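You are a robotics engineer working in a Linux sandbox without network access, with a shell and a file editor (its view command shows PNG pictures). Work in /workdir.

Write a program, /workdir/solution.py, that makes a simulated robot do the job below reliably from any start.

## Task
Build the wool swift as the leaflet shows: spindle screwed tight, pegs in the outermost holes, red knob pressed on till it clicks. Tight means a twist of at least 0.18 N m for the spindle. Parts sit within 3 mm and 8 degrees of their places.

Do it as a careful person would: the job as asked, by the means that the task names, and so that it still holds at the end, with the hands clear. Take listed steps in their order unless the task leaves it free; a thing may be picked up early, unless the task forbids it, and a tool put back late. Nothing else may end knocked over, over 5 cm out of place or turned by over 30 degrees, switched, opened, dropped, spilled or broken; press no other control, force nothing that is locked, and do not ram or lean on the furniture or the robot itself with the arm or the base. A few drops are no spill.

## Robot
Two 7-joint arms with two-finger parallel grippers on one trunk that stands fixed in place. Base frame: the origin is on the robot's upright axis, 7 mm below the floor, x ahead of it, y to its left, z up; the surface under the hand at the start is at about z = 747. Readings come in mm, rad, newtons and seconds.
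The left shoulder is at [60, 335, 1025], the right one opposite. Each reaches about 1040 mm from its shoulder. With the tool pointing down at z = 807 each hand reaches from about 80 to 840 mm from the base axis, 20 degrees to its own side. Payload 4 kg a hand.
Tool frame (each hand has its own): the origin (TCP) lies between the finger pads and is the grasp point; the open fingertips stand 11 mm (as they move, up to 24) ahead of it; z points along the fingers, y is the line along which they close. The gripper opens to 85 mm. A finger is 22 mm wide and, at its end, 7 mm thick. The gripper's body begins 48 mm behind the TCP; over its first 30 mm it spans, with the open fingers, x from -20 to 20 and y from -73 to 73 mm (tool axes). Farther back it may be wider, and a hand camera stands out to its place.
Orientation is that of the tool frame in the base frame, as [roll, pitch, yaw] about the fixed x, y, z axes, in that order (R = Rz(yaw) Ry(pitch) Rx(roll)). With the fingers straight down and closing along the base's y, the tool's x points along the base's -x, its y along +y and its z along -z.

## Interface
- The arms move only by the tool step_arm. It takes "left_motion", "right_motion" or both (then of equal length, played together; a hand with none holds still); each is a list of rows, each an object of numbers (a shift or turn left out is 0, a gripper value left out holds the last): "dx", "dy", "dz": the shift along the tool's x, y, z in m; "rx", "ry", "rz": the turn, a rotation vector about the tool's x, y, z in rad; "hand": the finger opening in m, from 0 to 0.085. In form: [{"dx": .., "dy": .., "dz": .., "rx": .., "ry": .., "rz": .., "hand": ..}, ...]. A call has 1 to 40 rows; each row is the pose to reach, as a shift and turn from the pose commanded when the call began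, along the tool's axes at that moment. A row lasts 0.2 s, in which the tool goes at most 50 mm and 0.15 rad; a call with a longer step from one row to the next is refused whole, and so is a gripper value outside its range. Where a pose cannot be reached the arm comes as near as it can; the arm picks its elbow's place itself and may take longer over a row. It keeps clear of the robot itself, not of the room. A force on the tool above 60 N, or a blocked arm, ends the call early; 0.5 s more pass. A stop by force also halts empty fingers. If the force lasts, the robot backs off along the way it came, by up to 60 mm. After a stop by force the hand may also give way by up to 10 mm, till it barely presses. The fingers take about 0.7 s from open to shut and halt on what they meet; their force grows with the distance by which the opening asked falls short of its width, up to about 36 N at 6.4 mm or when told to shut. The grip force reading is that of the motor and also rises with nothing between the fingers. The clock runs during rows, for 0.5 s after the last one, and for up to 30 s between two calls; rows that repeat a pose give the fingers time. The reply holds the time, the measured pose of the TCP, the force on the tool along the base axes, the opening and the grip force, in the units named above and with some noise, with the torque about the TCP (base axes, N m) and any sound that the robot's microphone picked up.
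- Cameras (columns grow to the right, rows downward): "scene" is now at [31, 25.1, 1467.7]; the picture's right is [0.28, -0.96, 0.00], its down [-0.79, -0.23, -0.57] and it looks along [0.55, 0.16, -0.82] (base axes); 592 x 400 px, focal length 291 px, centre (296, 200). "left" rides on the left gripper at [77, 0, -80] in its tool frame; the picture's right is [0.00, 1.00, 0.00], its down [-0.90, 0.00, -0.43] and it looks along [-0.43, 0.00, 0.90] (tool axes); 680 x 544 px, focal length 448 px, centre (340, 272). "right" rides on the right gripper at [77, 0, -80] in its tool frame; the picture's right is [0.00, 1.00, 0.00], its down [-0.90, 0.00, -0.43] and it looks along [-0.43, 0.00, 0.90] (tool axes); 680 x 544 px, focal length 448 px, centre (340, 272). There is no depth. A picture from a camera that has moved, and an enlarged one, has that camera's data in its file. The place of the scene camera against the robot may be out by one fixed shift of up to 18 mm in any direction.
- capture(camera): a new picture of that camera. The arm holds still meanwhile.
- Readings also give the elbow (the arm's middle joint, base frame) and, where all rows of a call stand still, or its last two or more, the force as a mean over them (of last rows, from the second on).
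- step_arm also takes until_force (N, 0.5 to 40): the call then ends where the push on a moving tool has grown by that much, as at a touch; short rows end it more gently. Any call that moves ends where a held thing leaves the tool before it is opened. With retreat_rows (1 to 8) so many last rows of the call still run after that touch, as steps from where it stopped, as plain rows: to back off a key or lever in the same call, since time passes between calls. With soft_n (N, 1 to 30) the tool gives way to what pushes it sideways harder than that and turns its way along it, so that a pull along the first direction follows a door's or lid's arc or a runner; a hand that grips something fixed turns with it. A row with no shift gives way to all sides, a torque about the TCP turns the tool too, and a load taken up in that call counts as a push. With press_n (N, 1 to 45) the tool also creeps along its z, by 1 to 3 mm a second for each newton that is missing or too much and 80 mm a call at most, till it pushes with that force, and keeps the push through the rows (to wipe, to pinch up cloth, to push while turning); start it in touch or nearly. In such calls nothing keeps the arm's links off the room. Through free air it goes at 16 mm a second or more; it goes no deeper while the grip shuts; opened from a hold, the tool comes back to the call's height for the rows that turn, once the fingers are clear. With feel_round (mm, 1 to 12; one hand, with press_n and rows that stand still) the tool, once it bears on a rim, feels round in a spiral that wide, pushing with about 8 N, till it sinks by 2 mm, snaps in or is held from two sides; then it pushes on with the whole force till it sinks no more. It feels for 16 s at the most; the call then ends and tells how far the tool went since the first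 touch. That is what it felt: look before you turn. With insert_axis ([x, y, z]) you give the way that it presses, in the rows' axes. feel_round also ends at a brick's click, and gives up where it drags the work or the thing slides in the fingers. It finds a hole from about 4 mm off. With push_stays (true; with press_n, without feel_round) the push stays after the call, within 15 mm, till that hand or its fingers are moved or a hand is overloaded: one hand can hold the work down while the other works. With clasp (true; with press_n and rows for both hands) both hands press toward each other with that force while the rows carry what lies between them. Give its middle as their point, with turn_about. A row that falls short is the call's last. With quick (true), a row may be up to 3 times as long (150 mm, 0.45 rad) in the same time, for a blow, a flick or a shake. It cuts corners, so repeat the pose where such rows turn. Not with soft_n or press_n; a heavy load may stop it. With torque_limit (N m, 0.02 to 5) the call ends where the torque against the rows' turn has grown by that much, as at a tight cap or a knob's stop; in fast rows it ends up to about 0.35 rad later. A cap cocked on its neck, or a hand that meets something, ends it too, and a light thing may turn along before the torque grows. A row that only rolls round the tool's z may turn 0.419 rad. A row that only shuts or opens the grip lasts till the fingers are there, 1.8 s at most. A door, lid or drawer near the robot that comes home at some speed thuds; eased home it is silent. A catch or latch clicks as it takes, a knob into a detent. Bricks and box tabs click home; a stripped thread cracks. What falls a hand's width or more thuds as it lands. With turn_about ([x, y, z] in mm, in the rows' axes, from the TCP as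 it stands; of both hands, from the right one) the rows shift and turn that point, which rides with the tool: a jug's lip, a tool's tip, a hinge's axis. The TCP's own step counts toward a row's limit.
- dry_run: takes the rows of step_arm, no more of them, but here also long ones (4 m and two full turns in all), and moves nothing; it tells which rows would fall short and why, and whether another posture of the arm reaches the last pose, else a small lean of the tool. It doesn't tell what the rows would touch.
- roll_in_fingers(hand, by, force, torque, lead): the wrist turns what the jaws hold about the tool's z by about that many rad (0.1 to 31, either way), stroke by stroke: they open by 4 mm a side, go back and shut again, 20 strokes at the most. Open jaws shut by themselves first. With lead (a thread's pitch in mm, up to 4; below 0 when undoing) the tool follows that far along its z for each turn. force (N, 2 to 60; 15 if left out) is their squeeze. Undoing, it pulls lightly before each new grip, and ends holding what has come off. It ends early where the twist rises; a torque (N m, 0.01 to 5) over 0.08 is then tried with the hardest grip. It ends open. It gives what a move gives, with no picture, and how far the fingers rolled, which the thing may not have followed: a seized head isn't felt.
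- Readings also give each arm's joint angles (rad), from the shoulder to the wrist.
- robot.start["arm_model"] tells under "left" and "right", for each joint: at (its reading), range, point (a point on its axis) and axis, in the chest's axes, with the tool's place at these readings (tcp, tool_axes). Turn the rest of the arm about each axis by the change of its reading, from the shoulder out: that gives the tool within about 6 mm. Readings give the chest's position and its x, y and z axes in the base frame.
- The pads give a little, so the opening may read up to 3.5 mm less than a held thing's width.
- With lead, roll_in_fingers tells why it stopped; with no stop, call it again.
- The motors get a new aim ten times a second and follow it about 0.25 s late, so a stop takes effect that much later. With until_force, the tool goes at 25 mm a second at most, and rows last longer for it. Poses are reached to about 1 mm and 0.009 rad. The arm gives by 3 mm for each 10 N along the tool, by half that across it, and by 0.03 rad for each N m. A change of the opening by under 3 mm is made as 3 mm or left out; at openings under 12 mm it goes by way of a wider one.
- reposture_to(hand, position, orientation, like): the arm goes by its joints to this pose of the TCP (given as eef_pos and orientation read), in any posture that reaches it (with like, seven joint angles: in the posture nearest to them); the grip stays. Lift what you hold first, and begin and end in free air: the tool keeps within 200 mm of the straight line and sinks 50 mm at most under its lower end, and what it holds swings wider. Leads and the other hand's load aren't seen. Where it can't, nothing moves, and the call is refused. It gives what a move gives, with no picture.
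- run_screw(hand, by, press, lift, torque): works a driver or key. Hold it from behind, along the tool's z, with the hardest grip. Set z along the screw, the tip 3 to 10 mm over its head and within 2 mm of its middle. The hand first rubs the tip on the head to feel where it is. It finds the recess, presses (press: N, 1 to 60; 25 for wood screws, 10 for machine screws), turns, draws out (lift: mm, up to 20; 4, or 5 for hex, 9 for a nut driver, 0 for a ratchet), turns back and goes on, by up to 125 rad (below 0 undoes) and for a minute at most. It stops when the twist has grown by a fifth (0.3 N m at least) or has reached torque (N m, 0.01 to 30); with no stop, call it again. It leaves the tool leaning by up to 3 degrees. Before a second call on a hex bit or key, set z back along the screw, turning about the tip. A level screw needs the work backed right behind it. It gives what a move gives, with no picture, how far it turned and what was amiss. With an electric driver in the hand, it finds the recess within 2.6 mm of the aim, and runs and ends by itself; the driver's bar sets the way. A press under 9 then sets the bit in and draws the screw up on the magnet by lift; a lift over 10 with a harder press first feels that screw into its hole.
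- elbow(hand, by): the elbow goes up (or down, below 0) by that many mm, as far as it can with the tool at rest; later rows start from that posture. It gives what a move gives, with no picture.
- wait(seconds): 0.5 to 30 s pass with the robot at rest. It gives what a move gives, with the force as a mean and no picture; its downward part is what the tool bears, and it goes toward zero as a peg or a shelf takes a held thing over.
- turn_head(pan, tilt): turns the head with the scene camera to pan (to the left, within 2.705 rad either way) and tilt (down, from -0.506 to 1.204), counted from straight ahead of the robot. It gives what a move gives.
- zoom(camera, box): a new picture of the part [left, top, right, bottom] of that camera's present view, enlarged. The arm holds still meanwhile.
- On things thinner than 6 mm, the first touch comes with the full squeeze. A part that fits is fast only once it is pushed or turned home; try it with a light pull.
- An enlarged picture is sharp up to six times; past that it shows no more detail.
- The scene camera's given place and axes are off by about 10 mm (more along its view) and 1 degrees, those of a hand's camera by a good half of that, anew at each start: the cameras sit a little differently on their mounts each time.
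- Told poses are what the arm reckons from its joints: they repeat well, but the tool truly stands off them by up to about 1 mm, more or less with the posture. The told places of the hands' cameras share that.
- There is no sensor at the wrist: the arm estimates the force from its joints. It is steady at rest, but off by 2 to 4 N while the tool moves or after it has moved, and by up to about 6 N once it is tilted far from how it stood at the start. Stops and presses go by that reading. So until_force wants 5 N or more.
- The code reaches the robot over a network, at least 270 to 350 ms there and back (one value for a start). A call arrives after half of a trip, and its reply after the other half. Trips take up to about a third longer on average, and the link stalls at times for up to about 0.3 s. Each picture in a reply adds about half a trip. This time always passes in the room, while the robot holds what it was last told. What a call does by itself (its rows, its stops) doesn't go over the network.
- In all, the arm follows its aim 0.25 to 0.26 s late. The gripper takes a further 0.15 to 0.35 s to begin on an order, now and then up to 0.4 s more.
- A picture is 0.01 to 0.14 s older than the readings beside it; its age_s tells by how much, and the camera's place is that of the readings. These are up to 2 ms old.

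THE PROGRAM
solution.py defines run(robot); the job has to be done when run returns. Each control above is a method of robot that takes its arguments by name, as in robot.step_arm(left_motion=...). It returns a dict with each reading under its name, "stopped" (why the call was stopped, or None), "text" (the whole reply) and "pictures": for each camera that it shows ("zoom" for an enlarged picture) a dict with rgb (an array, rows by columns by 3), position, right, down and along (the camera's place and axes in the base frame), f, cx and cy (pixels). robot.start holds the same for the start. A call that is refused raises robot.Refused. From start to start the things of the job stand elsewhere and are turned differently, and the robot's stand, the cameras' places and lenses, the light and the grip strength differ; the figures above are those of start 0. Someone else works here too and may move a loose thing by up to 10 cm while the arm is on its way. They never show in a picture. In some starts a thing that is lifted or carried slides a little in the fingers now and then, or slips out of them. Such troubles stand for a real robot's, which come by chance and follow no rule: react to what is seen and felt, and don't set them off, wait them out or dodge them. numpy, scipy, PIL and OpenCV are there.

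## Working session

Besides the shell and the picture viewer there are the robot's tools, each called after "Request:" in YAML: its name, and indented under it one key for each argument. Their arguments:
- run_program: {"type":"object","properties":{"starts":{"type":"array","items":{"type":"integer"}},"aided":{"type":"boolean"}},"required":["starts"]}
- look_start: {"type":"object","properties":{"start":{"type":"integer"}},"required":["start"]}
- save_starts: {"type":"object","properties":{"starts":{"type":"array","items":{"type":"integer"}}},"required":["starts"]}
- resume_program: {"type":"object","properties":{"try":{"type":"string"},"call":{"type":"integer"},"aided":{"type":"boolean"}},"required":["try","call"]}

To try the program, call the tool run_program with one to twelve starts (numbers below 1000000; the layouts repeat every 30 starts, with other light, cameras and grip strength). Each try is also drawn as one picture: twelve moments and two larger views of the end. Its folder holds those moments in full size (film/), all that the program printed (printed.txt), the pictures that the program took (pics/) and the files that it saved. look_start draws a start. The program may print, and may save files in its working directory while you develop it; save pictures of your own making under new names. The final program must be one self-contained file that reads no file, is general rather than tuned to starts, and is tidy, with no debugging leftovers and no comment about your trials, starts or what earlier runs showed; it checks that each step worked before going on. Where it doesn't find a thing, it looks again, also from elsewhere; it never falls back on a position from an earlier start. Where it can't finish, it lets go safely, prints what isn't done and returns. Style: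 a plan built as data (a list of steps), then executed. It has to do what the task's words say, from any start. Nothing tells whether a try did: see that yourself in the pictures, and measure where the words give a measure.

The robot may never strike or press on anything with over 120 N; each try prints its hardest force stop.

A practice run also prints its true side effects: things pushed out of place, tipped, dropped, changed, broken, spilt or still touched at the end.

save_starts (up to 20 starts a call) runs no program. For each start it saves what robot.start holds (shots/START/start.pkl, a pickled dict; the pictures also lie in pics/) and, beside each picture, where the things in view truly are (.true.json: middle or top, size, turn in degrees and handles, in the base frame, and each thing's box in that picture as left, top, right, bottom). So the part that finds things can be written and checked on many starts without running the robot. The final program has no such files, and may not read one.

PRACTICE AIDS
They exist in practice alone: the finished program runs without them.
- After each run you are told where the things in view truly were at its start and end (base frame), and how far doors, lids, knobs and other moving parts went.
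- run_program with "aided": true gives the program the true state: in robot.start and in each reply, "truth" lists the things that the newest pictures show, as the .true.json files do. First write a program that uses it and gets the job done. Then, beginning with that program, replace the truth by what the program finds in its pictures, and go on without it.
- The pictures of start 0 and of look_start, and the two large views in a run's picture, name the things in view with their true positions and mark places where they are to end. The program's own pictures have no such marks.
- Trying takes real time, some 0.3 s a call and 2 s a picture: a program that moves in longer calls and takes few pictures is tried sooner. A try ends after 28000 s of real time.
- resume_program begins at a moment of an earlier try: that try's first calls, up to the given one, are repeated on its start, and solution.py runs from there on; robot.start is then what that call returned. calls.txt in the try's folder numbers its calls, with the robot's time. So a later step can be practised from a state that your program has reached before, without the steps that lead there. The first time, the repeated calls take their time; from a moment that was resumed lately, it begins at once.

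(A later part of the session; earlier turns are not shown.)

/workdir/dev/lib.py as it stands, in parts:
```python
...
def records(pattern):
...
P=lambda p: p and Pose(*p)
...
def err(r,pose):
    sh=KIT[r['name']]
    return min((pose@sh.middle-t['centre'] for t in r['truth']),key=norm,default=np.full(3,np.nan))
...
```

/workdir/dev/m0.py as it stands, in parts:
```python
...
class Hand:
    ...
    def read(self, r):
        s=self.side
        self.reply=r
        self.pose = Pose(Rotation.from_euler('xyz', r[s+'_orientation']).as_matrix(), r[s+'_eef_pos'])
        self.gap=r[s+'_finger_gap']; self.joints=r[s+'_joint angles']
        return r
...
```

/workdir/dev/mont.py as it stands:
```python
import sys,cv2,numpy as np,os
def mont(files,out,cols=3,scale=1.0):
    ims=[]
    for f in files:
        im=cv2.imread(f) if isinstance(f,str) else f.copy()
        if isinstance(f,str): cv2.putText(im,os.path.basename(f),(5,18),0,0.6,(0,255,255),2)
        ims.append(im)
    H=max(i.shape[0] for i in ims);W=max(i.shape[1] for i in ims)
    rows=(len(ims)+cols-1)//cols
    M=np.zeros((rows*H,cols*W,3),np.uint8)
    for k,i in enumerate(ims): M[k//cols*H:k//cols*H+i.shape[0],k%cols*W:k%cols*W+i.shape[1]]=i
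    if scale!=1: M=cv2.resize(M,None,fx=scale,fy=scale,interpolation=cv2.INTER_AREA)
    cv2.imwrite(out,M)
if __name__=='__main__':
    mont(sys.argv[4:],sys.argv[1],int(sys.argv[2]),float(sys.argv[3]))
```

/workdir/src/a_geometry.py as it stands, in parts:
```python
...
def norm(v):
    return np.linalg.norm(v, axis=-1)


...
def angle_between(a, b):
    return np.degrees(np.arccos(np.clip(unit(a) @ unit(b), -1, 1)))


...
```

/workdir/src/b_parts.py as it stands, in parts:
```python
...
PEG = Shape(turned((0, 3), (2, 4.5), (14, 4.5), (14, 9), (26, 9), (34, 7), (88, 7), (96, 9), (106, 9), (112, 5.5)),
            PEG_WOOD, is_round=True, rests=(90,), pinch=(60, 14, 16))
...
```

```bash
cd /workdir && cat src/d_hand.py && cat dev/ed.py dev/mk.sh dev/tr.sh dev/show.py tmp/pegs.py
```

```text
# ---------------------------------------------------------------- a hand

ROUGH_TABLE_HEIGHT = 747.0
UPPER_LINK, FORE_LINK, WRIST_LINK = 421.0, 314.0, 309.5
PALM_AND_CAMERA = np.array([[(-40, -42, -150), (40, 42, -68)], [(40, -16, -125), (100, 16, -74)],
                            [(-48, -48, -155), (78, 48, -116)], [(-50, -55, -360), (50, 55, -150)]], float)


def fingertip(gap):
    """How far the fingertips stand ahead of the tool's origin at this opening."""
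    return np.sqrt(57 ** 2 - (gap / 2 - 5.9) ** 2) - 32.7


def finger_boxes(gap):
    y, tip = gap / 2, fingertip(gap)
    one = np.array([[(-11, y, tip - 38), (11, y + 8, tip)],
                    [(-8, y, tip - 38), (8, y + 16, tip - 3)],
                    [(-20, y, tip - 58), (20, y + 31, tip - 36)],
                    [(-20, y, -90), (20, max(y + 31, 62), tip - 56)]])
    return np.vstack([one, np.sort(one * (1, -1, 1), axis=1)])


def hand_boxes(gap):
    return np.vstack([finger_boxes(gap), PALM_AND_CAMERA])


def row(move):
    return dict(zip(("dx", "dy", "dz", "rx", "ry", "rz"), map(float, np.r_[move.p / 1000, turn_vector(move.R)])))


class Hand:
    """One arm with its gripper and camera."""

    def __init__(self, robot, side, sounds):
        self.robot, self.side, self.sign = robot, side, 1 if side == "left" else -1
        self.shoulder = np.array([60.0, 335 * self.sign, 1025])
        self.rest = pointing_down((460, 510 * self.sign, ROUGH_TABLE_HEIGHT + 270), -90 * self.sign)
        self.resting_bones = self.bones(self.rest)
        self.sounds = sounds        # all that the robot has heard
        self.load = None            # the part it carries
        self.is_shut = False
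        self.partner = None         # the other hand
        self.mounts, self.table_tints = [], []
        self.call("wait", seconds=0.5)
        self.view = self.picture()
        self.mount = self.told_mount = self.pose.inv @ self.view.eye

    holds_work = property(lambda self: self.is_shut and not self.load)
    twist = property(lambda self: -self.sign * self.joints[6])
    is_wound_up = property(lambda self: self.joints[1::2].min() < -3 or abs(self.joints[:6:2]).max() > 140)

    def ask(self, control, **arguments):
        try:
            reply = getattr(self.robot, control)(**arguments)
        except self.robot.Refused as refusal:
            raise Trouble(f"{control} was refused: {refusal}")
        self.sounds += re.findall(r"\w+", str(reply.get("heard", "")))
        return reply

    def call(self, control, **arguments):
        reply = self.ask(control, **arguments)
        angles, position, self.gap, joints, self.elbow = (
            reply[f"{self.side}_{name}"] for name in ("orientation", "eef_pos", "finger_gap", "joint angles", "elbow"))
        self.pose = Pose(Rotation.from_euler("xyz", angles).as_matrix(), position)
        self.joints = np.degrees(joints)
        return reply

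    def picture(self):
        return View(self.ask("capture", camera=self.side)["pictures"][self.side])

    def look(self):
        """A new view. The first few with open fingers also tell how the camera really sits on the hand."""
        self.view = self.picture()
        self.pose = self.view.eye @ self.told_mount.inv
        if len(self.table_tints) < 5:
            self.table_tints.append(self.view.greenest_tint())
        self.view.eye, self.view.table_tint = self.pose @ self.mount, np.median(self.table_tints, 0)
        if len(self.mounts) < 7 and self.gap > 84.5:
            match = tool_in_picture(self.view, self.pose)
            if match.support > 0.75:
                error = self.told_mount.inv @ match.pose.inv @ self.view.eye
                self.mounts.append(np.r_[error.p, turn_vector(error.R)])
                self.mount = self.told_mount.nudged(np.median(self.mounts, 0))
        return self.view_from(self.pose)

    def view_from(self, pose):
        """The last picture, with the camera and the fingers where they are at this pose of the tool."""
        view = copy.copy(self.view)
        gap = min(self.gap, self.load.held_width - 1) if self.load else self.gap
        view.eye, view.covers = pose @ self.mount, [Cover(pose, grown(finger_boxes(gap), 1.5))]
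        return view

    def wrist_and_elbow(self, pose):
        """Where they are at this pose of the tool, with the elbow up."""
        wrist = pose.p - WRIST_LINK * pose.z
        stretch, along = norm(wrist - self.shoulder), unit(wrist - self.shoulder)
        share = np.clip((stretch ** 2 + UPPER_LINK ** 2 - FORE_LINK ** 2) / (2 * stretch), -UPPER_LINK, UPPER_LINK)
        upward = unit(UP - along[2] * along)
        return wrist, self.shoulder + share * along + np.sqrt(UPPER_LINK ** 2 - share ** 2) * upward

    def posture(self, pose):
        """The arm's stretch from shoulder to wrist, and the wrist's bend and twist."""
        wrist, elbow = self.wrist_and_elbow(pose)
        return norm(wrist - self.shoulder), angle_between(wrist - elbow, pose.z), bearing((wrist - elbow) @ pose.R)

    def bones(self, pose):
        """Points along the middle of the arm, from the palm to the shoulder."""
        chain = np.array([pose @ (25, 0, -100), *self.wrist_and_elbow(pose), self.shoulder])
        return np.linspace(chain[:-1], chain[1:], 7).reshape(-1, 3)

    def crowding(self, pose, partner_pose=None):
        """How near the arm comes to the other one, which rests unless it holds the work; 1 is too near."""
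        other = self.partner
        bones = other.bones(partner_pose or other.pose) if partner_pose or other.holds_work else other.resting_bones
        return 155 / norm(self.bones(pose)[:, None] - bones).min()

    def cramping(self, pose):
        """How near the wrist comes to the trunk, the upper arm to upright and the forearm to the end of its roll."""
        wrist, elbow = self.wrist_and_elbow(pose)
        upper, fore = elbow - self.shoulder, unit(wrist - elbow)
        hinge = unit(np.cross(upper, fore))
        roll = abs(bearing((pose.z @ np.cross(hinge, fore) + 0.05, pose.z @ hinge)))
        return 165 / norm(wrist[:2]), angle_between(upper, (wrist - self.shoulder) * (1, 1, 0)) / 82, roll / 125

    def reaches(self, pose):
        stretch, bend, _ = self.posture(pose)
        return 258 < stretch < 720 and bend < 110 and self.crowding(pose) < 1.05 and max(self.cramping(pose)) < 1.08

    def strain(self, *poses):
        """How awkward the worst of these poses is: about 0 to 3, or infinite when out of reach."""
        shares = np.abs([((stretch - 490) / 220, bend / 105, twist / 145, self.crowding(pose), *self.cramping(pose))
                         for pose in poses for stretch, bend, twist in [self.posture(pose)]]).max(0)
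        return np.sum(shares ** 4) if shares.max() < 1 else np.inf

    def clearance(self, pose, gap, points):
        """How near the hand comes to any of the points, up to 40 mm."""
        local = pose.inv @ points
        near = local[((local > (-90, -115, -400)) & (local < (140, 115, 65))).all(1)]
        return box_distance(near, hand_boxes(gap)).min(initial=40)

    def way(self, a, b, step=40.0):
        """Poses from a to b, turning the way round that the wrist can go."""
        def end_twist(path):
            return abs(np.unwrap([self.twist / 4] + [self.posture(pose)[2] for pose in [a, *path]], period=360)[-1])

        return min((blend(a, b, step, laps) for laps in (0, 1, -1)), key=end_twist)

    def play(self, start, poses, **options):
        return self.call("step_arm", **{f"{self.side}_motion": [row(start.inv @ pose) for pose in poses]}, **options)

    def follow(self, path, **options):
        """Plays the poses, one a row, up to a touch if until_force asks for one; gives the last reply."""
        start, batch = self.pose, 39 if options or self.load else 22
        for k in range(0, len(path), batch):
            poses = path[k:k + batch]
            reply = self.play(start, poses, **options)
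            if "out of reach" in reply["text"] or "near the robot" in reply["text"]:
                self.go_back([start, *poses])
                raise Stuck(f"the {self.side} hand fell short")
            if reply["stopped"] and "as much as was asked" not in reply["stopped"] and "press_n" not in options:
                raise Trouble(f"the {self.side} hand was stopped: {reply['stopped']}")
            if reply["stopped"]:
                break
            start = poses[-1]
        return reply

    def go_back(self, path):
        """Returns to the start of a path along which the hand got stuck."""
        k = np.argmin([norm(pose.p - self.pose.p) + 300 * norm(turn_vector(pose.R.T @ self.pose.R)) for pose in path])
        back = path[max(k - 1, 0)::-1]
        self.play(self.pose, (blend(self.pose, back[0], 40) + back)[:40])

    def move(self, goal, step=40.0):
        self.follow(self.way(self.pose, goal, step) + [goal])

    def raise_elbow(self):
        if norm(self.elbow - self.wrist_and_elbow(self.pose)[1]) > 35:
            self.call("elbow", hand=self.side, by=200)

    def settle(self, goal, within=0.3):
        """Moves to the goal and corrects what is left over."""
        for _ in range(4):
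            miss = goal.p - self.pose.p
            if norm(miss[:2]) < within and abs(miss[2]) < 1.5 and norm(turn_vector(goal.R.T @ self.pose.R)) < 0.012:
                return
            self.move(goal, 15)

    def lower(self, height, force, step, tries=4):
        """Goes straight down to that height or to a touch that proves real; gives how far short it ends."""
        for _ in range(tries):
            before = self.pose.p[2]
            reply = self.follow(self.way(self.pose, self.pose.raised(height - before), step), until_force=force)
            if not reply["stopped"] or self.pose.p[2] > before - 2 or self.pose.p[2] < height + 1:
                break
        return self.pose.p[2] - height

    def press(self, force, seconds, drag=0.0, **options):
        """Pushes straight down with that force, at first in one place, then along the drag."""
        poses = [self.pose] * (5 * seconds - 1) + blend(self.pose, self.pose.shifted(drag), 4)
        self.follow(poses, press_n=force, insert_axis=list(map(float, -self.pose.R[2])), **options)

    @contextmanager
    def standing_firm(self):
        """A hand that holds the work gives way when the other one is stopped by a touch; this brings it back."""
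        pose = self.pose
        yield
        if self.holds_work:
            self.call("wait", seconds=0.5)
            self.settle(pose, 1)

    def grip(self, gap):
        if self.is_shut or abs(gap - self.gap) > 3:
            self.call("step_arm", **{f"{self.side}_motion": [{"hand": gap / 1000}]})
        self.is_shut = gap == 0

    def grasp(self, width):
        self.grip(0)
        if not -4 < self.gap - width < 5:
            raise Trouble(f"the {self.side} fingers did not close on the part")
import glob
def sub(old, new, files=None):
    hits = [f for f in (files or sorted(glob.glob('/workdir/src/*.py'))) if old in open(f).read()]
    assert len(hits) == 1 and open(hits[0]).read().count(old) == 1, (hits, old[:80])
    t = open(hits[0]).read().replace(old, new); open(hits[0], 'w').write(t)
def redef(name, new, files=None):
    """replace a whole def (function or method) by name; Class.name to tell apart"""
    import ast
    hits = []
    for f in files or sorted(glob.glob('/workdir/src/*.py')):
        tree = ast.parse(open(f).read())
        for top in tree.body:
            for n in [top] + (top.body if isinstance(top, ast.ClassDef) else []):
                if isinstance(n, (ast.FunctionDef, ast.ClassDef)) and name in (n.name, getattr(top, 'name', '') + '.' + n.name):
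                    hits.append((f, min([n.lineno] + [d.lineno for d in n.decorator_list]), n.end_lineno))
    assert len(hits) == 1, (name, hits)
    f, a, b = hits[0]; L = open(f).read().split('\n')
    if new: L[a - 1:b] = new.strip('\n').split('\n')
    else:
        del L[a - 1:b]
        while a >= 2 and L[a - 2] == '': del L[a - 2]; a -= 1
    open(f, 'w').write('\n'.join(L))
#!/bin/sh
cd /workdir; cat src/*.py dev/suffix.py > solution.py; [ -n "$1" ] && echo "del PLAN[$1:-1]" >> solution.py; python -c "import solution" && python dev/lint.py; wc -l solution.py
#!/bin/sh
# tr.sh RUNDIR FROMPATTERN [extra exclude]
awk "/$2/{f=1} f" /workdir/runs/$1/trace.txt | grep -v -E "elbo|wait|short${3:+|$3}" | sed -e 's/  */ /g' -e 's/\[ /[/g' -e 's/; the commanded pose now.*got//' -e "s/{'until_force': \([0-9.]*\)}/u\1/" | cut -c1-${W:-200}
"""show.py RUN:CALL:NAME ... : draws the recorded fit (pose) of these checks"""
exec(open('/workdir/dev/lib.py').read())
ims=[]
for a in sys.argv[1:]:
    run,n,name,*opt=a.split(':')
    r=[r for r in records(run) if r['n']==int(n) and r['name'].startswith(name)][0]
    v=mkview(r); ims.append(label(draw(v,KIT[r['name']],P(r['guess' if opt else 'pose']),CC(r['covers']),k=0.9),a+' %.2f'%r['support']))
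tile(ims,min(3,len(ims)))
import re,glob,sys
for f in sorted(glob.glob('/workdir/runs/%s/trace.txt'%sys.argv[1])):
    t=open(f).read(); out=[]
    for m in re.finditer(r'insert peg \d(.*?)inserted .*?\] h.*?\[(.*?)\](.*?)STEP',t,re.S):
        s=re.search(r'F \[.*?, .*?, (.*?)\] g ([\d.]+) \{.until_force.: 9\}(.*)',m[1]); row=re.search(r'row (\d+)',s[3])
        me=re.findall(r'MEASURE peg \d \[ *\S+ +(\S+?) *\]',m[3])
        out.append('g%s %s z%s m%s'%(s[2],'stop'+row[1] if row else 'F'+s[1],m[2].split()[1],','.join(me)))
    if out: print(f.split('/')[3][:3],f.split('/')[3][9:],' | '.join('%-24s'%o for o in out))
```

```bash
cd /workdir && ls runs | tail -20 && python tmp/pegs.py '04[34]*'; grep -h "SAG" runs/044*/trace.txt | cut -c1-220
```

```text
042_start34
042_start37
042_start42
042_start46
043_start60
043_start61
043_start62
043_start63
043_start64
043_start65
043_start66
043_start67
043_start68
043_start69
043_start70
043_start71
044_start60
044_start72
044_start73
044_start74
043 60 g13.6 F7.7 z-2.5 m0.8    | g14.7 F5.7 z-1.7 m0.8    | g13.6 F4.2 z-2.6 m0.1   
043 61 g13.7 F5.8 z-2.9 m1.3    | g13.7 F6.6 z-2.5 m1.     | g13.7 F6.4 z-1.9 m0.8    | g14.1 F7.5 z-2.2 m2.7,0.8
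043 62 g13.6 F7.0 z-1.5 m0.8    | g13.6 F5.7 z-1.8 m0.7    | g13.6 F7.9 z-1.7 m1.     | g14.0 F8.4 z-1.7 m1.    
043 63 g13.7 F6.3 z-1.7 m0.7    | g14.8 F2.7 z-2.7 m0.5    | g13.7 F7.1 z-1.8 m0.4    | g15.8 F3.9 z-2.3 m0.8   
043 64 g13.7 F5.9 z-1.8 m1.     | g13.7 F6.9 z-1.8 m1.     | g13.7 F7.9 z-0.8 m0.9    | g14.1 stop17 z-2.5 m1.1 
043 65 g13.6 F4.8 z-1.5 m0.7    | g13.6 F5.6 z-1. m2.1,1.1 | g13.6 F4.3 z-1.5 m1.     | g13.9 F4.1 z-1.5 m1.1   
043 66 g13.6 F5.9 z-2.3 m0.4    | g14.0 F7.1 z-1.9 m0.4    | g13.6 F7.3 z-1.1 m0.7    | g13.6 F7.4 z-2. m0.9    
043 67 g13.4 F3.8 z-1.7 m0.9    | g13.4 F2.7 z-2.3 m0.6    | g14.7 F4.9 z-1.7 m0.6    | g13.4 F6.3 z-1. m1.     
043 68 g13.6 F4.4 z-1.8 m1.     | g15.6 F4.8 z-2.6 m0.6    | g13.6 F6.6 z-1.3 m0.8    | g14.8 F6.8 z-1.9 m0.7   
043 69 g14.8 F4.4 z-2.7 m0.8    | g16.0 F3.1 z-2.5 m0.6    | g15.6 F4.9 z-2.3 m0.8    | g16.0 F5.1 z-1.9 m1.    
043 70 g15.2 F7.7 z-1.5 m-0.1   | g15.2 F8.4 z-1.5 m-0.    | g16.0 F4.5 z-2. m0.2     | g16.0 F4.6 z-2.7 m-0.4  
043 71 g15.6 F7.6 z-1.5 m0.3    | g13.6 F7.4 z-1.3 m2.1,0.8 | g13.6 F7.8 z-1. m0.9     | g13.9 F5.4 z-0.7 m1.    
044 60 g15.7 stop15 z-5.3 m1.5  | g13.6 stop12 z-3.3 m5.7,-0.6 | g15.7 stop15 z-5.3 m1.2  | g14.4 stop16 z-3.3 m-0.3
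044 72 g13.5 stop17 z1. m-0.    | g13.5 stop10 z-3.3 m-0.3 | g13.5 stop13 z-3. m0.9   | g15.8 stop16 z-4.3 m-0.5
044 73 g13.6 stop14 z4.3 m1.    | g15.7 stop10 z-3.6 m0.1  | g15.7 stop14 z-4.6 m-0.9 | g16.1 stop12 z-4.7 m-0.5
044 74 g14.7 F6.2 z-0.2 m0.9    | g13.4 stop12 z-2.1 m1.   | g15.7 stop13 z-3. m-0.2 
402 1077   SAG 4.1 ['0.98', '0.99', '0.65', '0.34'] hand 9.0 r 135 [('arm', '', 1), ('arm', '', 179), ('peg', [-3.0, -2.0, 11.0], 6)]
410 1089   SAG 6.1 ['0.97', '0.98', '0.80', '0.57'] hand 5.4 r 136 [('arm', '', 2), ('arm', '', 178), ('peg', [-3.0, -1.0, 8.0], 6)]
416 1103   SAG 5.6 ['0.98', '0.99', '0.84', '0.52'] hand -5.3 r 136 [('arm', '', 2), ('arm', '', 178), ('peg', [-4.0, -4.0, -3.0], 7)]
459 1193   SAG 1.0 ['0.97', '0.86', '0.55', '0.40'] hand 11.1 r 137 [('arm', '', 0), ('arm', '', 180), ('peg', [-4.0, -0.0, 12.0], 6)]
468 1206   SAG 2.8 ['0.98', '0.57', '0.64', '0.45'] hand 7.8 r 137 [('arm', '', 0), ('arm', '', 179), ('peg', [-4.0, 1.0, 9.0], 6)]
474 1220   SAG 5.8 ['0.99', '1.00'] hand -3.3 r 137 [('arm', '', 0), ('arm', '', 179), ('peg', [-4.0, -3.0, -2.0], 6)]
524 1330   SAG 6.1 ['0.91', '0.91', '0.55', '0.43'] hand 8.7 r 87 [('arm', '', 1), ('arm', '', 178), ('peg', [3.0, 3.0, 9.0], 1)]
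535 1346   SAG 12.2 ['0.45', '0.85', '0.98', '0.62'] hand 2.6 r 87 [('arm', '', 3), ('arm', '', 176), ('peg', [3.0, 3.0, 3.0], 1)]
544 1375   SAG 6.2 ['0.79', '0.89', '0.58', '0.40'] hand -5.3 r 87 [('arm', '', 3), ('arm', '', 177), ('peg', [3.0, -2.0, -5.0], 1)]
615 1532   SAG 8.3 ['0.58', '0.92', '0.89', '0.46'] hand 5.9 r 86 [('arm', '', 1), ('arm', '', 178), ('peg', [2.0, -5.0, 5.0], 1)]
624 1545   SAG 18.0 ['0.37', '0.44', '0.97', '0.98'] hand -3.0 r 86 [('arm', '', 1), ('arm', '', 175), ('peg', [2.0, -5.0, -4.0], 1)]
633 1572   SAG 19.9 ['0.33', '0.39', '0.74', '0.97'] hand -5.7 r 86 [('arm', '', 0), ('arm', '', 174), ('peg', [-2.0, -2.0, -7.0], 2)]
672 1656   SAG 5.3 ['0.98', '1.00'] hand 10.9 r 87 [('arm', '', 0), ('arm', '', 179), ('peg', [5.0, -3.0, 10.0], 2)]
679 1667   SAG 18.2 ['0.33', '0.58', '0.69', '1.00'] hand -2.2 r 87 [('arm', '', 0), ('arm', '', 175), ('peg', [6.0, -2.0, -3.0], 2)]
686 1692   SAG 19.3 ['0.29', '0.47', '0.63', '0.98'] hand -3.3 r 87 [('arm', '', 0), ('arm', '', 174), ('peg', [10.0, 2.0, -4.0], 3)]
726 1779   SAG 5.9 ['0.98', '0.98', '0.84', '0.39'] hand 10.1 r 86 [('arm', '', 0), ('arm', '', 179), ('peg', [5.0, -5.0, 9.0], 3)]
732 1789   SAG 18.4 ['0.32', '0.53', '0.85', '0.98'] hand -2.7 r 86 [('arm', '', 0), ('arm', '', 175), ('peg', [6.0, -5.0, -4.0], 3)]
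741 1816   SAG 20.2 ['0.26', '0.46', '0.67', '1.00'] hand -5.4 r 85 [('arm', '', 0), ('arm', '', 174), ('peg', [1.0, -5.0, -6.0], 3)]
787 1911   SAG 2.3 ['0.99', '0.98', '0.54', '0.41'] hand 12.1 r 135 [('arm', '', 0), ('arm', '', 179), ('peg', [-2.0, -5.0, 11.0], 2)]
799 1928   SAG 5.0 ['0.96', '0.97', '0.73', '0.45'] hand 11.2 r 135 [('arm', '', 0), ('arm', '', 179), ('peg', [-3.0, -5.0, 10.0], 2)]
806 1951   SAG 4.1 ['0.96', '0.96', '0.56', '0.44'] hand -3.3 r 135 [('arm', '', 0), ('arm', '', 179), ('peg', [2.0, -1.0, -4.0], 2)]
402 1037   SAG 1.6 ['0.99', '0.96', '0.95', '0.27'] hand 1.0 r 134 [('arm', '', 0), ('arm', '', 180), ('peg', [-2.0, -0.0, -1.0], 0)]
446 1126   SAG 1.6 ['1.00'] hand 13.6 r 135 [('arm', '', 0), ('arm', '', 179), ('peg', [-0.0, -3.0, 12.0], 1)]
454 1137   SAG 4.3 ['0.99', '1.00'] hand 11.4 r 135 [('arm', '', 0), ('arm', '', 179), ('peg', [1.0, -3.0, 10.0], 1)]
460 1148   SAG 4.4 ['1.00'] hand -3.3 r 135 [('arm', '', 0), ('arm', '', 179), ('peg', [1.0, -1.0, -4.0], 1)]
498 1228   SAG 3.1 ['0.99', '0.98', '0.95', '0.24'] hand 11.6 r 86 [('arm', '', 1), ('arm', '', 179), ('peg', [2.0, 3.0, 11.0], 0)]
507 1241   SAG 10.6 ['0.88', '0.97', '0.98', '0.85'] hand 5.6 r 86 [('arm', '', 3), ('arm', '', 177), ('peg', [2.0, 3.0, 5.0], 0)]
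513 1260   SAG 10.9 ['0.86', '0.88', '0.94', '0.91'] hand -3.0 r 85 [('arm', '', 3), ('arm', '', 177), ('peg', [-2.0, 0.0, -4.0], 0)]
558 1351   SAG 6.8 ['0.94', '0.98', '0.97', '0.54'] hand 7.4 r 85 [('arm', '', 0), ('arm', '', 178), ('peg', [3.0, 6.0, 8.0], 1)]
564 1360   SAG 12.6 ['0.59', '0.92', '0.98', '0.97'] hand 1.7 r 85 [('arm', '', 0), ('arm', '', 177), ('peg', [3.0, 6.0, 2.0], 1)]
572 1371   SAG 16.1 ['0.26', '0.85', '0.92', '0.97'] hand -1.2 r 85 [('arm', '', 0), ('arm', '', 176), ('peg', [3.0, 6.0, -1.0], 1)]
607 1448   SAG 1.9 ['0.98', '0.98', '0.74', '0.30'] hand 11.8 r 135 [('arm', '', 0), ('arm', '', 179), ('peg', [3.0, 5.0, 12.0], 1)]
615 1460   SAG 5.2 ['0.91', '0.98', '0.94', '0.44'] hand 8.9 r 135 [('arm', '', 0), ('arm', '', 178), ('peg', [3.0, 5.0, 9.0], 1)]
624 1488   SAG 6.8 ['0.90', '0.98', '0.96', '0.28'] hand 7.2 r 135 [('arm', '', 0), ('arm', '', 178), ('peg', [7.0, 9.0, 7.0], 1)]
664 1576   SAG 3.0 ['0.96', '0.97', '0.92', '0.38'] hand 11.5 r 135 [('arm', '', 0), ('arm', '', 179), ('peg', [5.0, 4.0, 13.0], 1)]
672 1587   SAG 3.4 ['0.97', '0.97', '0.92', '0.36'] hand 9.9 r 135 [('arm', '', 0), ('arm', '', 179), ('peg', [5.0, 4.0, 11.0], 1)]
681 1615   SAG 6.7 ['0.98', '0.98', '0.98', '0.86'] hand 6.5 r 135 [('arm', '', 0), ('arm', '', 178), ('peg', [4.0, -1.0, 8.0], 1)]
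719 1699   SAG 3.0 ['0.99', '1.00'] hand 11.0 r 135 [('arm', '', 0), ('arm', '', 179), ('peg', [6.0, 2.0, 11.0], 1)]
727 1710   SAG 3.6 ['0.97', '0.95', '0.89', '0.43'] hand 9.1 r 135 [('arm', '', 0), ('arm', '', 178), ('peg', [6.0, 2.0, 9.0], 1)]
736 1738   SAG 8.2 ['0.61', '0.97', '0.97', '0.41'] hand 5.6 r 135 [('arm', '', 0), ('arm', '', 178), ('peg', [5.0, -1.0, 6.0], 1)]
774 1820   SAG 1.3 ['0.98', '0.97', '0.68', '0.38'] hand 11.9 r 133 [('arm', '', 0), ('arm', '', 179), ('peg', [-4.0, 5.0, 13.0], 2)]
782 1832   SAG 2.5 ['0.98', '0.97', '0.84', '0.40'] hand 10.3 r 133 [('arm', '', 0), ('arm', '', 179), ('peg', [-3.0, 5.0, 11.0], 1)]
788 1856   SAG 4.8 ['0.95', '0.96', '0.89', '0.40'] hand -4.3 r 134 [('arm', '', 0), ('arm', '', 179), ('peg', [-1.0, -1.0, -3.0], 1)]
326 880   SAG 2.8 ['0.99', '0.99', '0.94', '0.31'] hand 4.3 r 135 [('arm', '', 0), ('arm', '', 180), ('peg', [-0.0, 0.0, 3.0], 0)]
367 964   SAG 1.5 ['1.00'] hand 11.6 r 135 [('arm', '', 0), ('arm', '', 180), ('peg', [-2.0, -2.0, 11.0], 0)]
373 972   SAG 4.3 ['0.99', '0.99', '0.95', '0.45'] hand -3.6 r 134 [('arm', '', 1), ('arm', '', 179), ('peg', [-2.0, -2.0, -4.0], 1)]
415 1059   SAG 5.5 ['0.99', '1.00'] hand 9.1 r 84 [('arm', '', 0), ('arm', '', 179), ('peg', [-4.0, 2.0, 9.0], 1)]
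424 1071   SAG 6.7 ['0.99', '0.99', '0.96', '0.48'] hand 7.2 r 84 [('arm', '', 0), ('arm', '', 178), ('peg', [-4.0, 2.0, 7.0], 1)]
432 1098   SAG 3.9 ['0.98', '0.93', '0.92', '0.42'] hand -4.6 r 84 [('arm', '', 0), ('arm', '', 178), ('peg', [-0.0, -2.0, -5.0], 2)]
471 1180   SAG 4.3 ['0.99', '0.99', '0.81', '0.24'] hand 11.0 r 84 [('arm', '', 1), ('arm', '', 179), ('peg', [-1.0, 6.0, 10.0], 1)]
480 1193   SAG 7.2 ['0.99', '0.99', '0.92', '0.51'] hand 7.5 r 84 [('arm', '', 2), ('arm', '', 178), ('peg', [-2.0, 6.0, 7.0], 1)]
491 1224   SAG 10.4 ['0.47', '1.00'] hand 3.1 r 84 [('arm', '', 3), ('arm', '', 177), ('peg', [-0.0, 1.0, 2.0], 0)]
529 1304   SAG 2.2 ['0.99', '1.00'] hand 13.0 r 134 [('arm', '', 0), ('arm', '', 180), ('peg', [-1.0, 7.0, 13.0], 0)]
538 1317   SAG 3.1 ['0.99', '0.99', '0.97', '0.45'] hand 10.6 r 134 [('arm', '', 1), ('arm', '', 179), ('peg', [1.0, 7.0, 10.0], 0)]
546 1344   SAG 4.2 ['0.98', '0.98', '0.80', '0.43'] hand 9.9 r 134 [('arm', '', 1), ('arm', '', 179), ('peg', [7.0, 7.0, 10.0], 0)]
581 1417   SAG 3.6 ['0.99', '1.00'] hand 12.9 r 133 [('arm', '', 0), ('arm', '', 180), ('peg', [-6.0, -3.0, 12.0], 0)]
589 1428   SAG 4.1 ['0.98', '0.98', '0.77', '0.35'] hand 12.1 r 133 [('arm', '', 1), ('arm', '', 179), ('peg', [-6.0, -3.0, 11.0], 0)]
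599 1458   SAG 5.6 ['0.85', '1.00'] hand 8.6 r 133 [('arm', '', 2), ('arm', '', 178), ('peg', [-9.0, 2.0, 8.0], 0)]
638 1537   SAG 3.5 ['0.99', '1.00'] hand 11.9 r 134 [('arm', '', 1), ('arm', '', 179), ('peg', [-6.0, 2.0, 12.0], 0)]
645 1547   SAG 4.9 ['0.99', '1.00'] hand 9.5 r 134 [('arm', '', 1), ('arm', '', 179), ('peg', [-7.0, 2.0, 10.0], 0)]
652 1570   SAG 4.7 ['0.99', '1.00'] hand -4.7 r 133 [('arm', '', 1), ('arm', '', 179), ('peg', [-1.0, -2.0, -5.0], 1)]
346 931   SAG 2.8 ['0.99', '1.00'] hand -0.2 r 134 [('arm', '', 0), ('arm', '', 180), ('peg', [-1.0, -0.0, -1.0], 1)]
386 1019   SAG 1.2 ['0.99', '0.98', '0.66', '0.41'] hand 14.1 r 134 [('arm', '', 0), ('arm', '', 180), ('peg', [2.0, 2.0, 12.0], 1)]
394 1030   SAG 1.5 ['0.99', '0.99', '0.69', '0.42'] hand 13.4 r 134 [('arm', '', 1), ('arm', '', 179), ('peg', [1.0, 2.0, 12.0], 1)]
402 1052   SAG 4.3 ['0.97', '1.00'] hand -2.1 r 134 [('arm', '', 1), ('arm', '', 178), ('peg', [-3.0, 3.0, -4.0], 2)]
442 1141   SAG 2.9 ['0.99', '1.00'] hand 12.7 r 133 [('arm', '', 0), ('arm', '', 179), ('peg', [-4.0, 4.0, 13.0], 1)]
452 1156   SAG 3.0 ['0.98', '0.99', '0.67', '0.35'] hand 12.5 r 133 [('arm', '', 0), ('arm', '', 179), ('peg', [-4.0, 4.0, 13.0], 2)]
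460 1176   SAG 4.0 ['0.98', '1.00'] hand -3.0 r 133 [('arm', '', 0), ('arm', '', 179), ('peg', [-1.0, -1.0, -2.0], 1)]
501 1264   SAG 0.7 ['0.99', '0.94', '0.54', '0.29'] hand 14.7 r 134 [('arm', '', 0), ('arm', '', 180), ('peg', [-1.0, -7.0, 13.0], 0)]
510 1277   SAG 3.4 ['0.98', '0.99', '0.69', '0.32'] hand 13.1 r 134 [('arm', '', 1), ('arm', '', 179), ('peg', [-1.0, -7.0, 12.0], 0)]
520 1307   SAG 2.4 ['0.88', '0.75', '0.52', '0.38'] hand 7.4 r 133 [('arm', '', 0), ('arm', '', 180), ('peg', [3.0, -5.0, 6.0], 1)]
788 2222   SAG 0.0 ['0.31', '0.25', '0.26', '0.17'] hand 10.2 r 86 [('arm', '', 1), ('arm', '', 176), ('peg', [-14.0, -9.0, -8.0], 11), ('peg', [7.0, -0.0, 6.0], 3)]
800 2239   SAG 0.0 ['0.30', '0.20', '0.29', '0.24'] hand 0.6 r 88 [('arm', '', 1), ('arm', '', 174), ('peg', [-10.0, -12.0, -17.0], 13), ('peg', [10.0, -2.0, -2.0], 4)]
```

```bash
cd /workdir && export OMP_NUM_THREADS=1 OPENBLAS_NUM_THREADS=1 && cat > tmp/h.py <<'E'
exec(open('/workdir/dev/lib.py').read())
n=0
for r in records('04[0-4]*'):
    if r['held'] and r['name'].startswith('peg') and r['truth']:
        g,p=P(r['guess']),P(r['pose'])
        t=min(r['truth'],key=lambda t:norm(p@PEG.middle-t['centre']))
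        sw=angle_between(g.z,p.z); n+=1
        if sw>2 or abs(t['tilt']-g.tilt)>2 or r['support']<0.75:
            print(r['run'],r['n'],'sup %.2f'%r['support'],'guess tilt %.1f fit %.1f true %.0f swing %.1f'%(g.tilt,p.tilt,t['tilt'],sw),'errg',err(r,g)@P(r['tool']).R,'err',err(r,p)@P(r['tool']).R)
print(n)
E
python tmp/h.py
```

```text
041_start32 420 sup 0.74 guess tilt 0.4 fit 0.4 true 1 swing 0.1 errg [ 0.8   0.43 -1.67] err [ 0.89  0.43 -1.6 ]
043_start60 525 sup 0.92 guess tilt 0.1 fit 3.7 true 0 swing 3.8 errg [ 0.67  0.71 -9.85] err [2.92 0.48 0.29]
043_start61 401 sup 0.74 guess tilt 0.4 fit 0.3 true 1 swing 0.3 errg [ 0.1  -0.46 -1.24] err [ 0.34 -0.49 -1.08]
044_start60 394 sup 0.96 guess tilt 0.2 fit 5.6 true 1 swing 5.7 errg [ 0.35  1.34 -0.02] err [2.86 0.64 2.12]
044_start60 449 sup 0.98 guess tilt 0.6 fit 6.3 true 0 swing 5.9 errg [ 1.45  0.   -0.6 ] err [ 3.68 -0.06  1.45]
044_start60 606 sup 0.64 guess tilt 0.8 fit 0.9 true 1 swing 0.0 errg [ 0.18  0.18 -0.13] err [ 0.18  0.1  -0.14]
044_start60 660 sup 0.42 guess tilt 0.5 fit 7.9 true 2 swing 7.9 errg [ 3.12 -6.42 -1.24] err [ 3.99 -6.09 -0.01]
044_start60 714 sup 0.48 guess tilt 0.4 fit 6.7 true 2 swing 6.6 errg [ 3.22 -5.35 -1.11] err [ -0.23  -3.71 -14.83]
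044_start60 774 sup 0.33 guess tilt 0.4 fit 6.4 true 2 swing 6.8 errg [ 3.53 -5.88 -0.93] err [  0.19  -4.07 -14.81]
044_start72 596 sup 0.46 guess tilt 1.5 fit 1.9 true 1 swing 0.4 errg [-3.87  4.98  0.58] err [-8.91  4.38 12.64]
044_start72 653 sup 0.49 guess tilt 1.4 fit 3.9 true 1 swing 2.5 errg [-3.86  4.72  0.83] err [-0.6   3.87 -0.6 ]
044_start72 708 sup 0.48 guess tilt 1.7 fit 6.2 true 2 swing 7.5 errg [-4.56  4.98  0.88] err [-6.32  4.12 -5.38]
044_start72 764 sup 0.47 guess tilt 1.6 fit 6.7 true 2 swing 7.0 errg [-4.09  5.39  1.34] err [-6.14  4.38 -5.02]
044_start73 519 sup 0.42 guess tilt 0.2 fit 7.9 true 0 swing 7.8 errg [ 2.6   7.01 -0.35] err [ 3.59  6.19 -1.16]
044_start73 570 sup 0.59 guess tilt 0.1 fit 8.2 true 0 swing 8.1 errg [ 3.77  6.11 -0.58] err [  6.85   5.33 -12.01]
044_start73 628 sup 0.49 guess tilt 0.2 fit 7.8 true 1 swing 7.8 errg [ 2.88  6.56 -0.63] err [ 3.86  5.54 -1.44]
044_start74 775 sup 0.30 guess tilt 3.0 fit 7.8 true 4 swing 8.0 errg [ 2.34 -6.69 -4.14] err [ 4.4  -5.86 -2.5 ]
115
```

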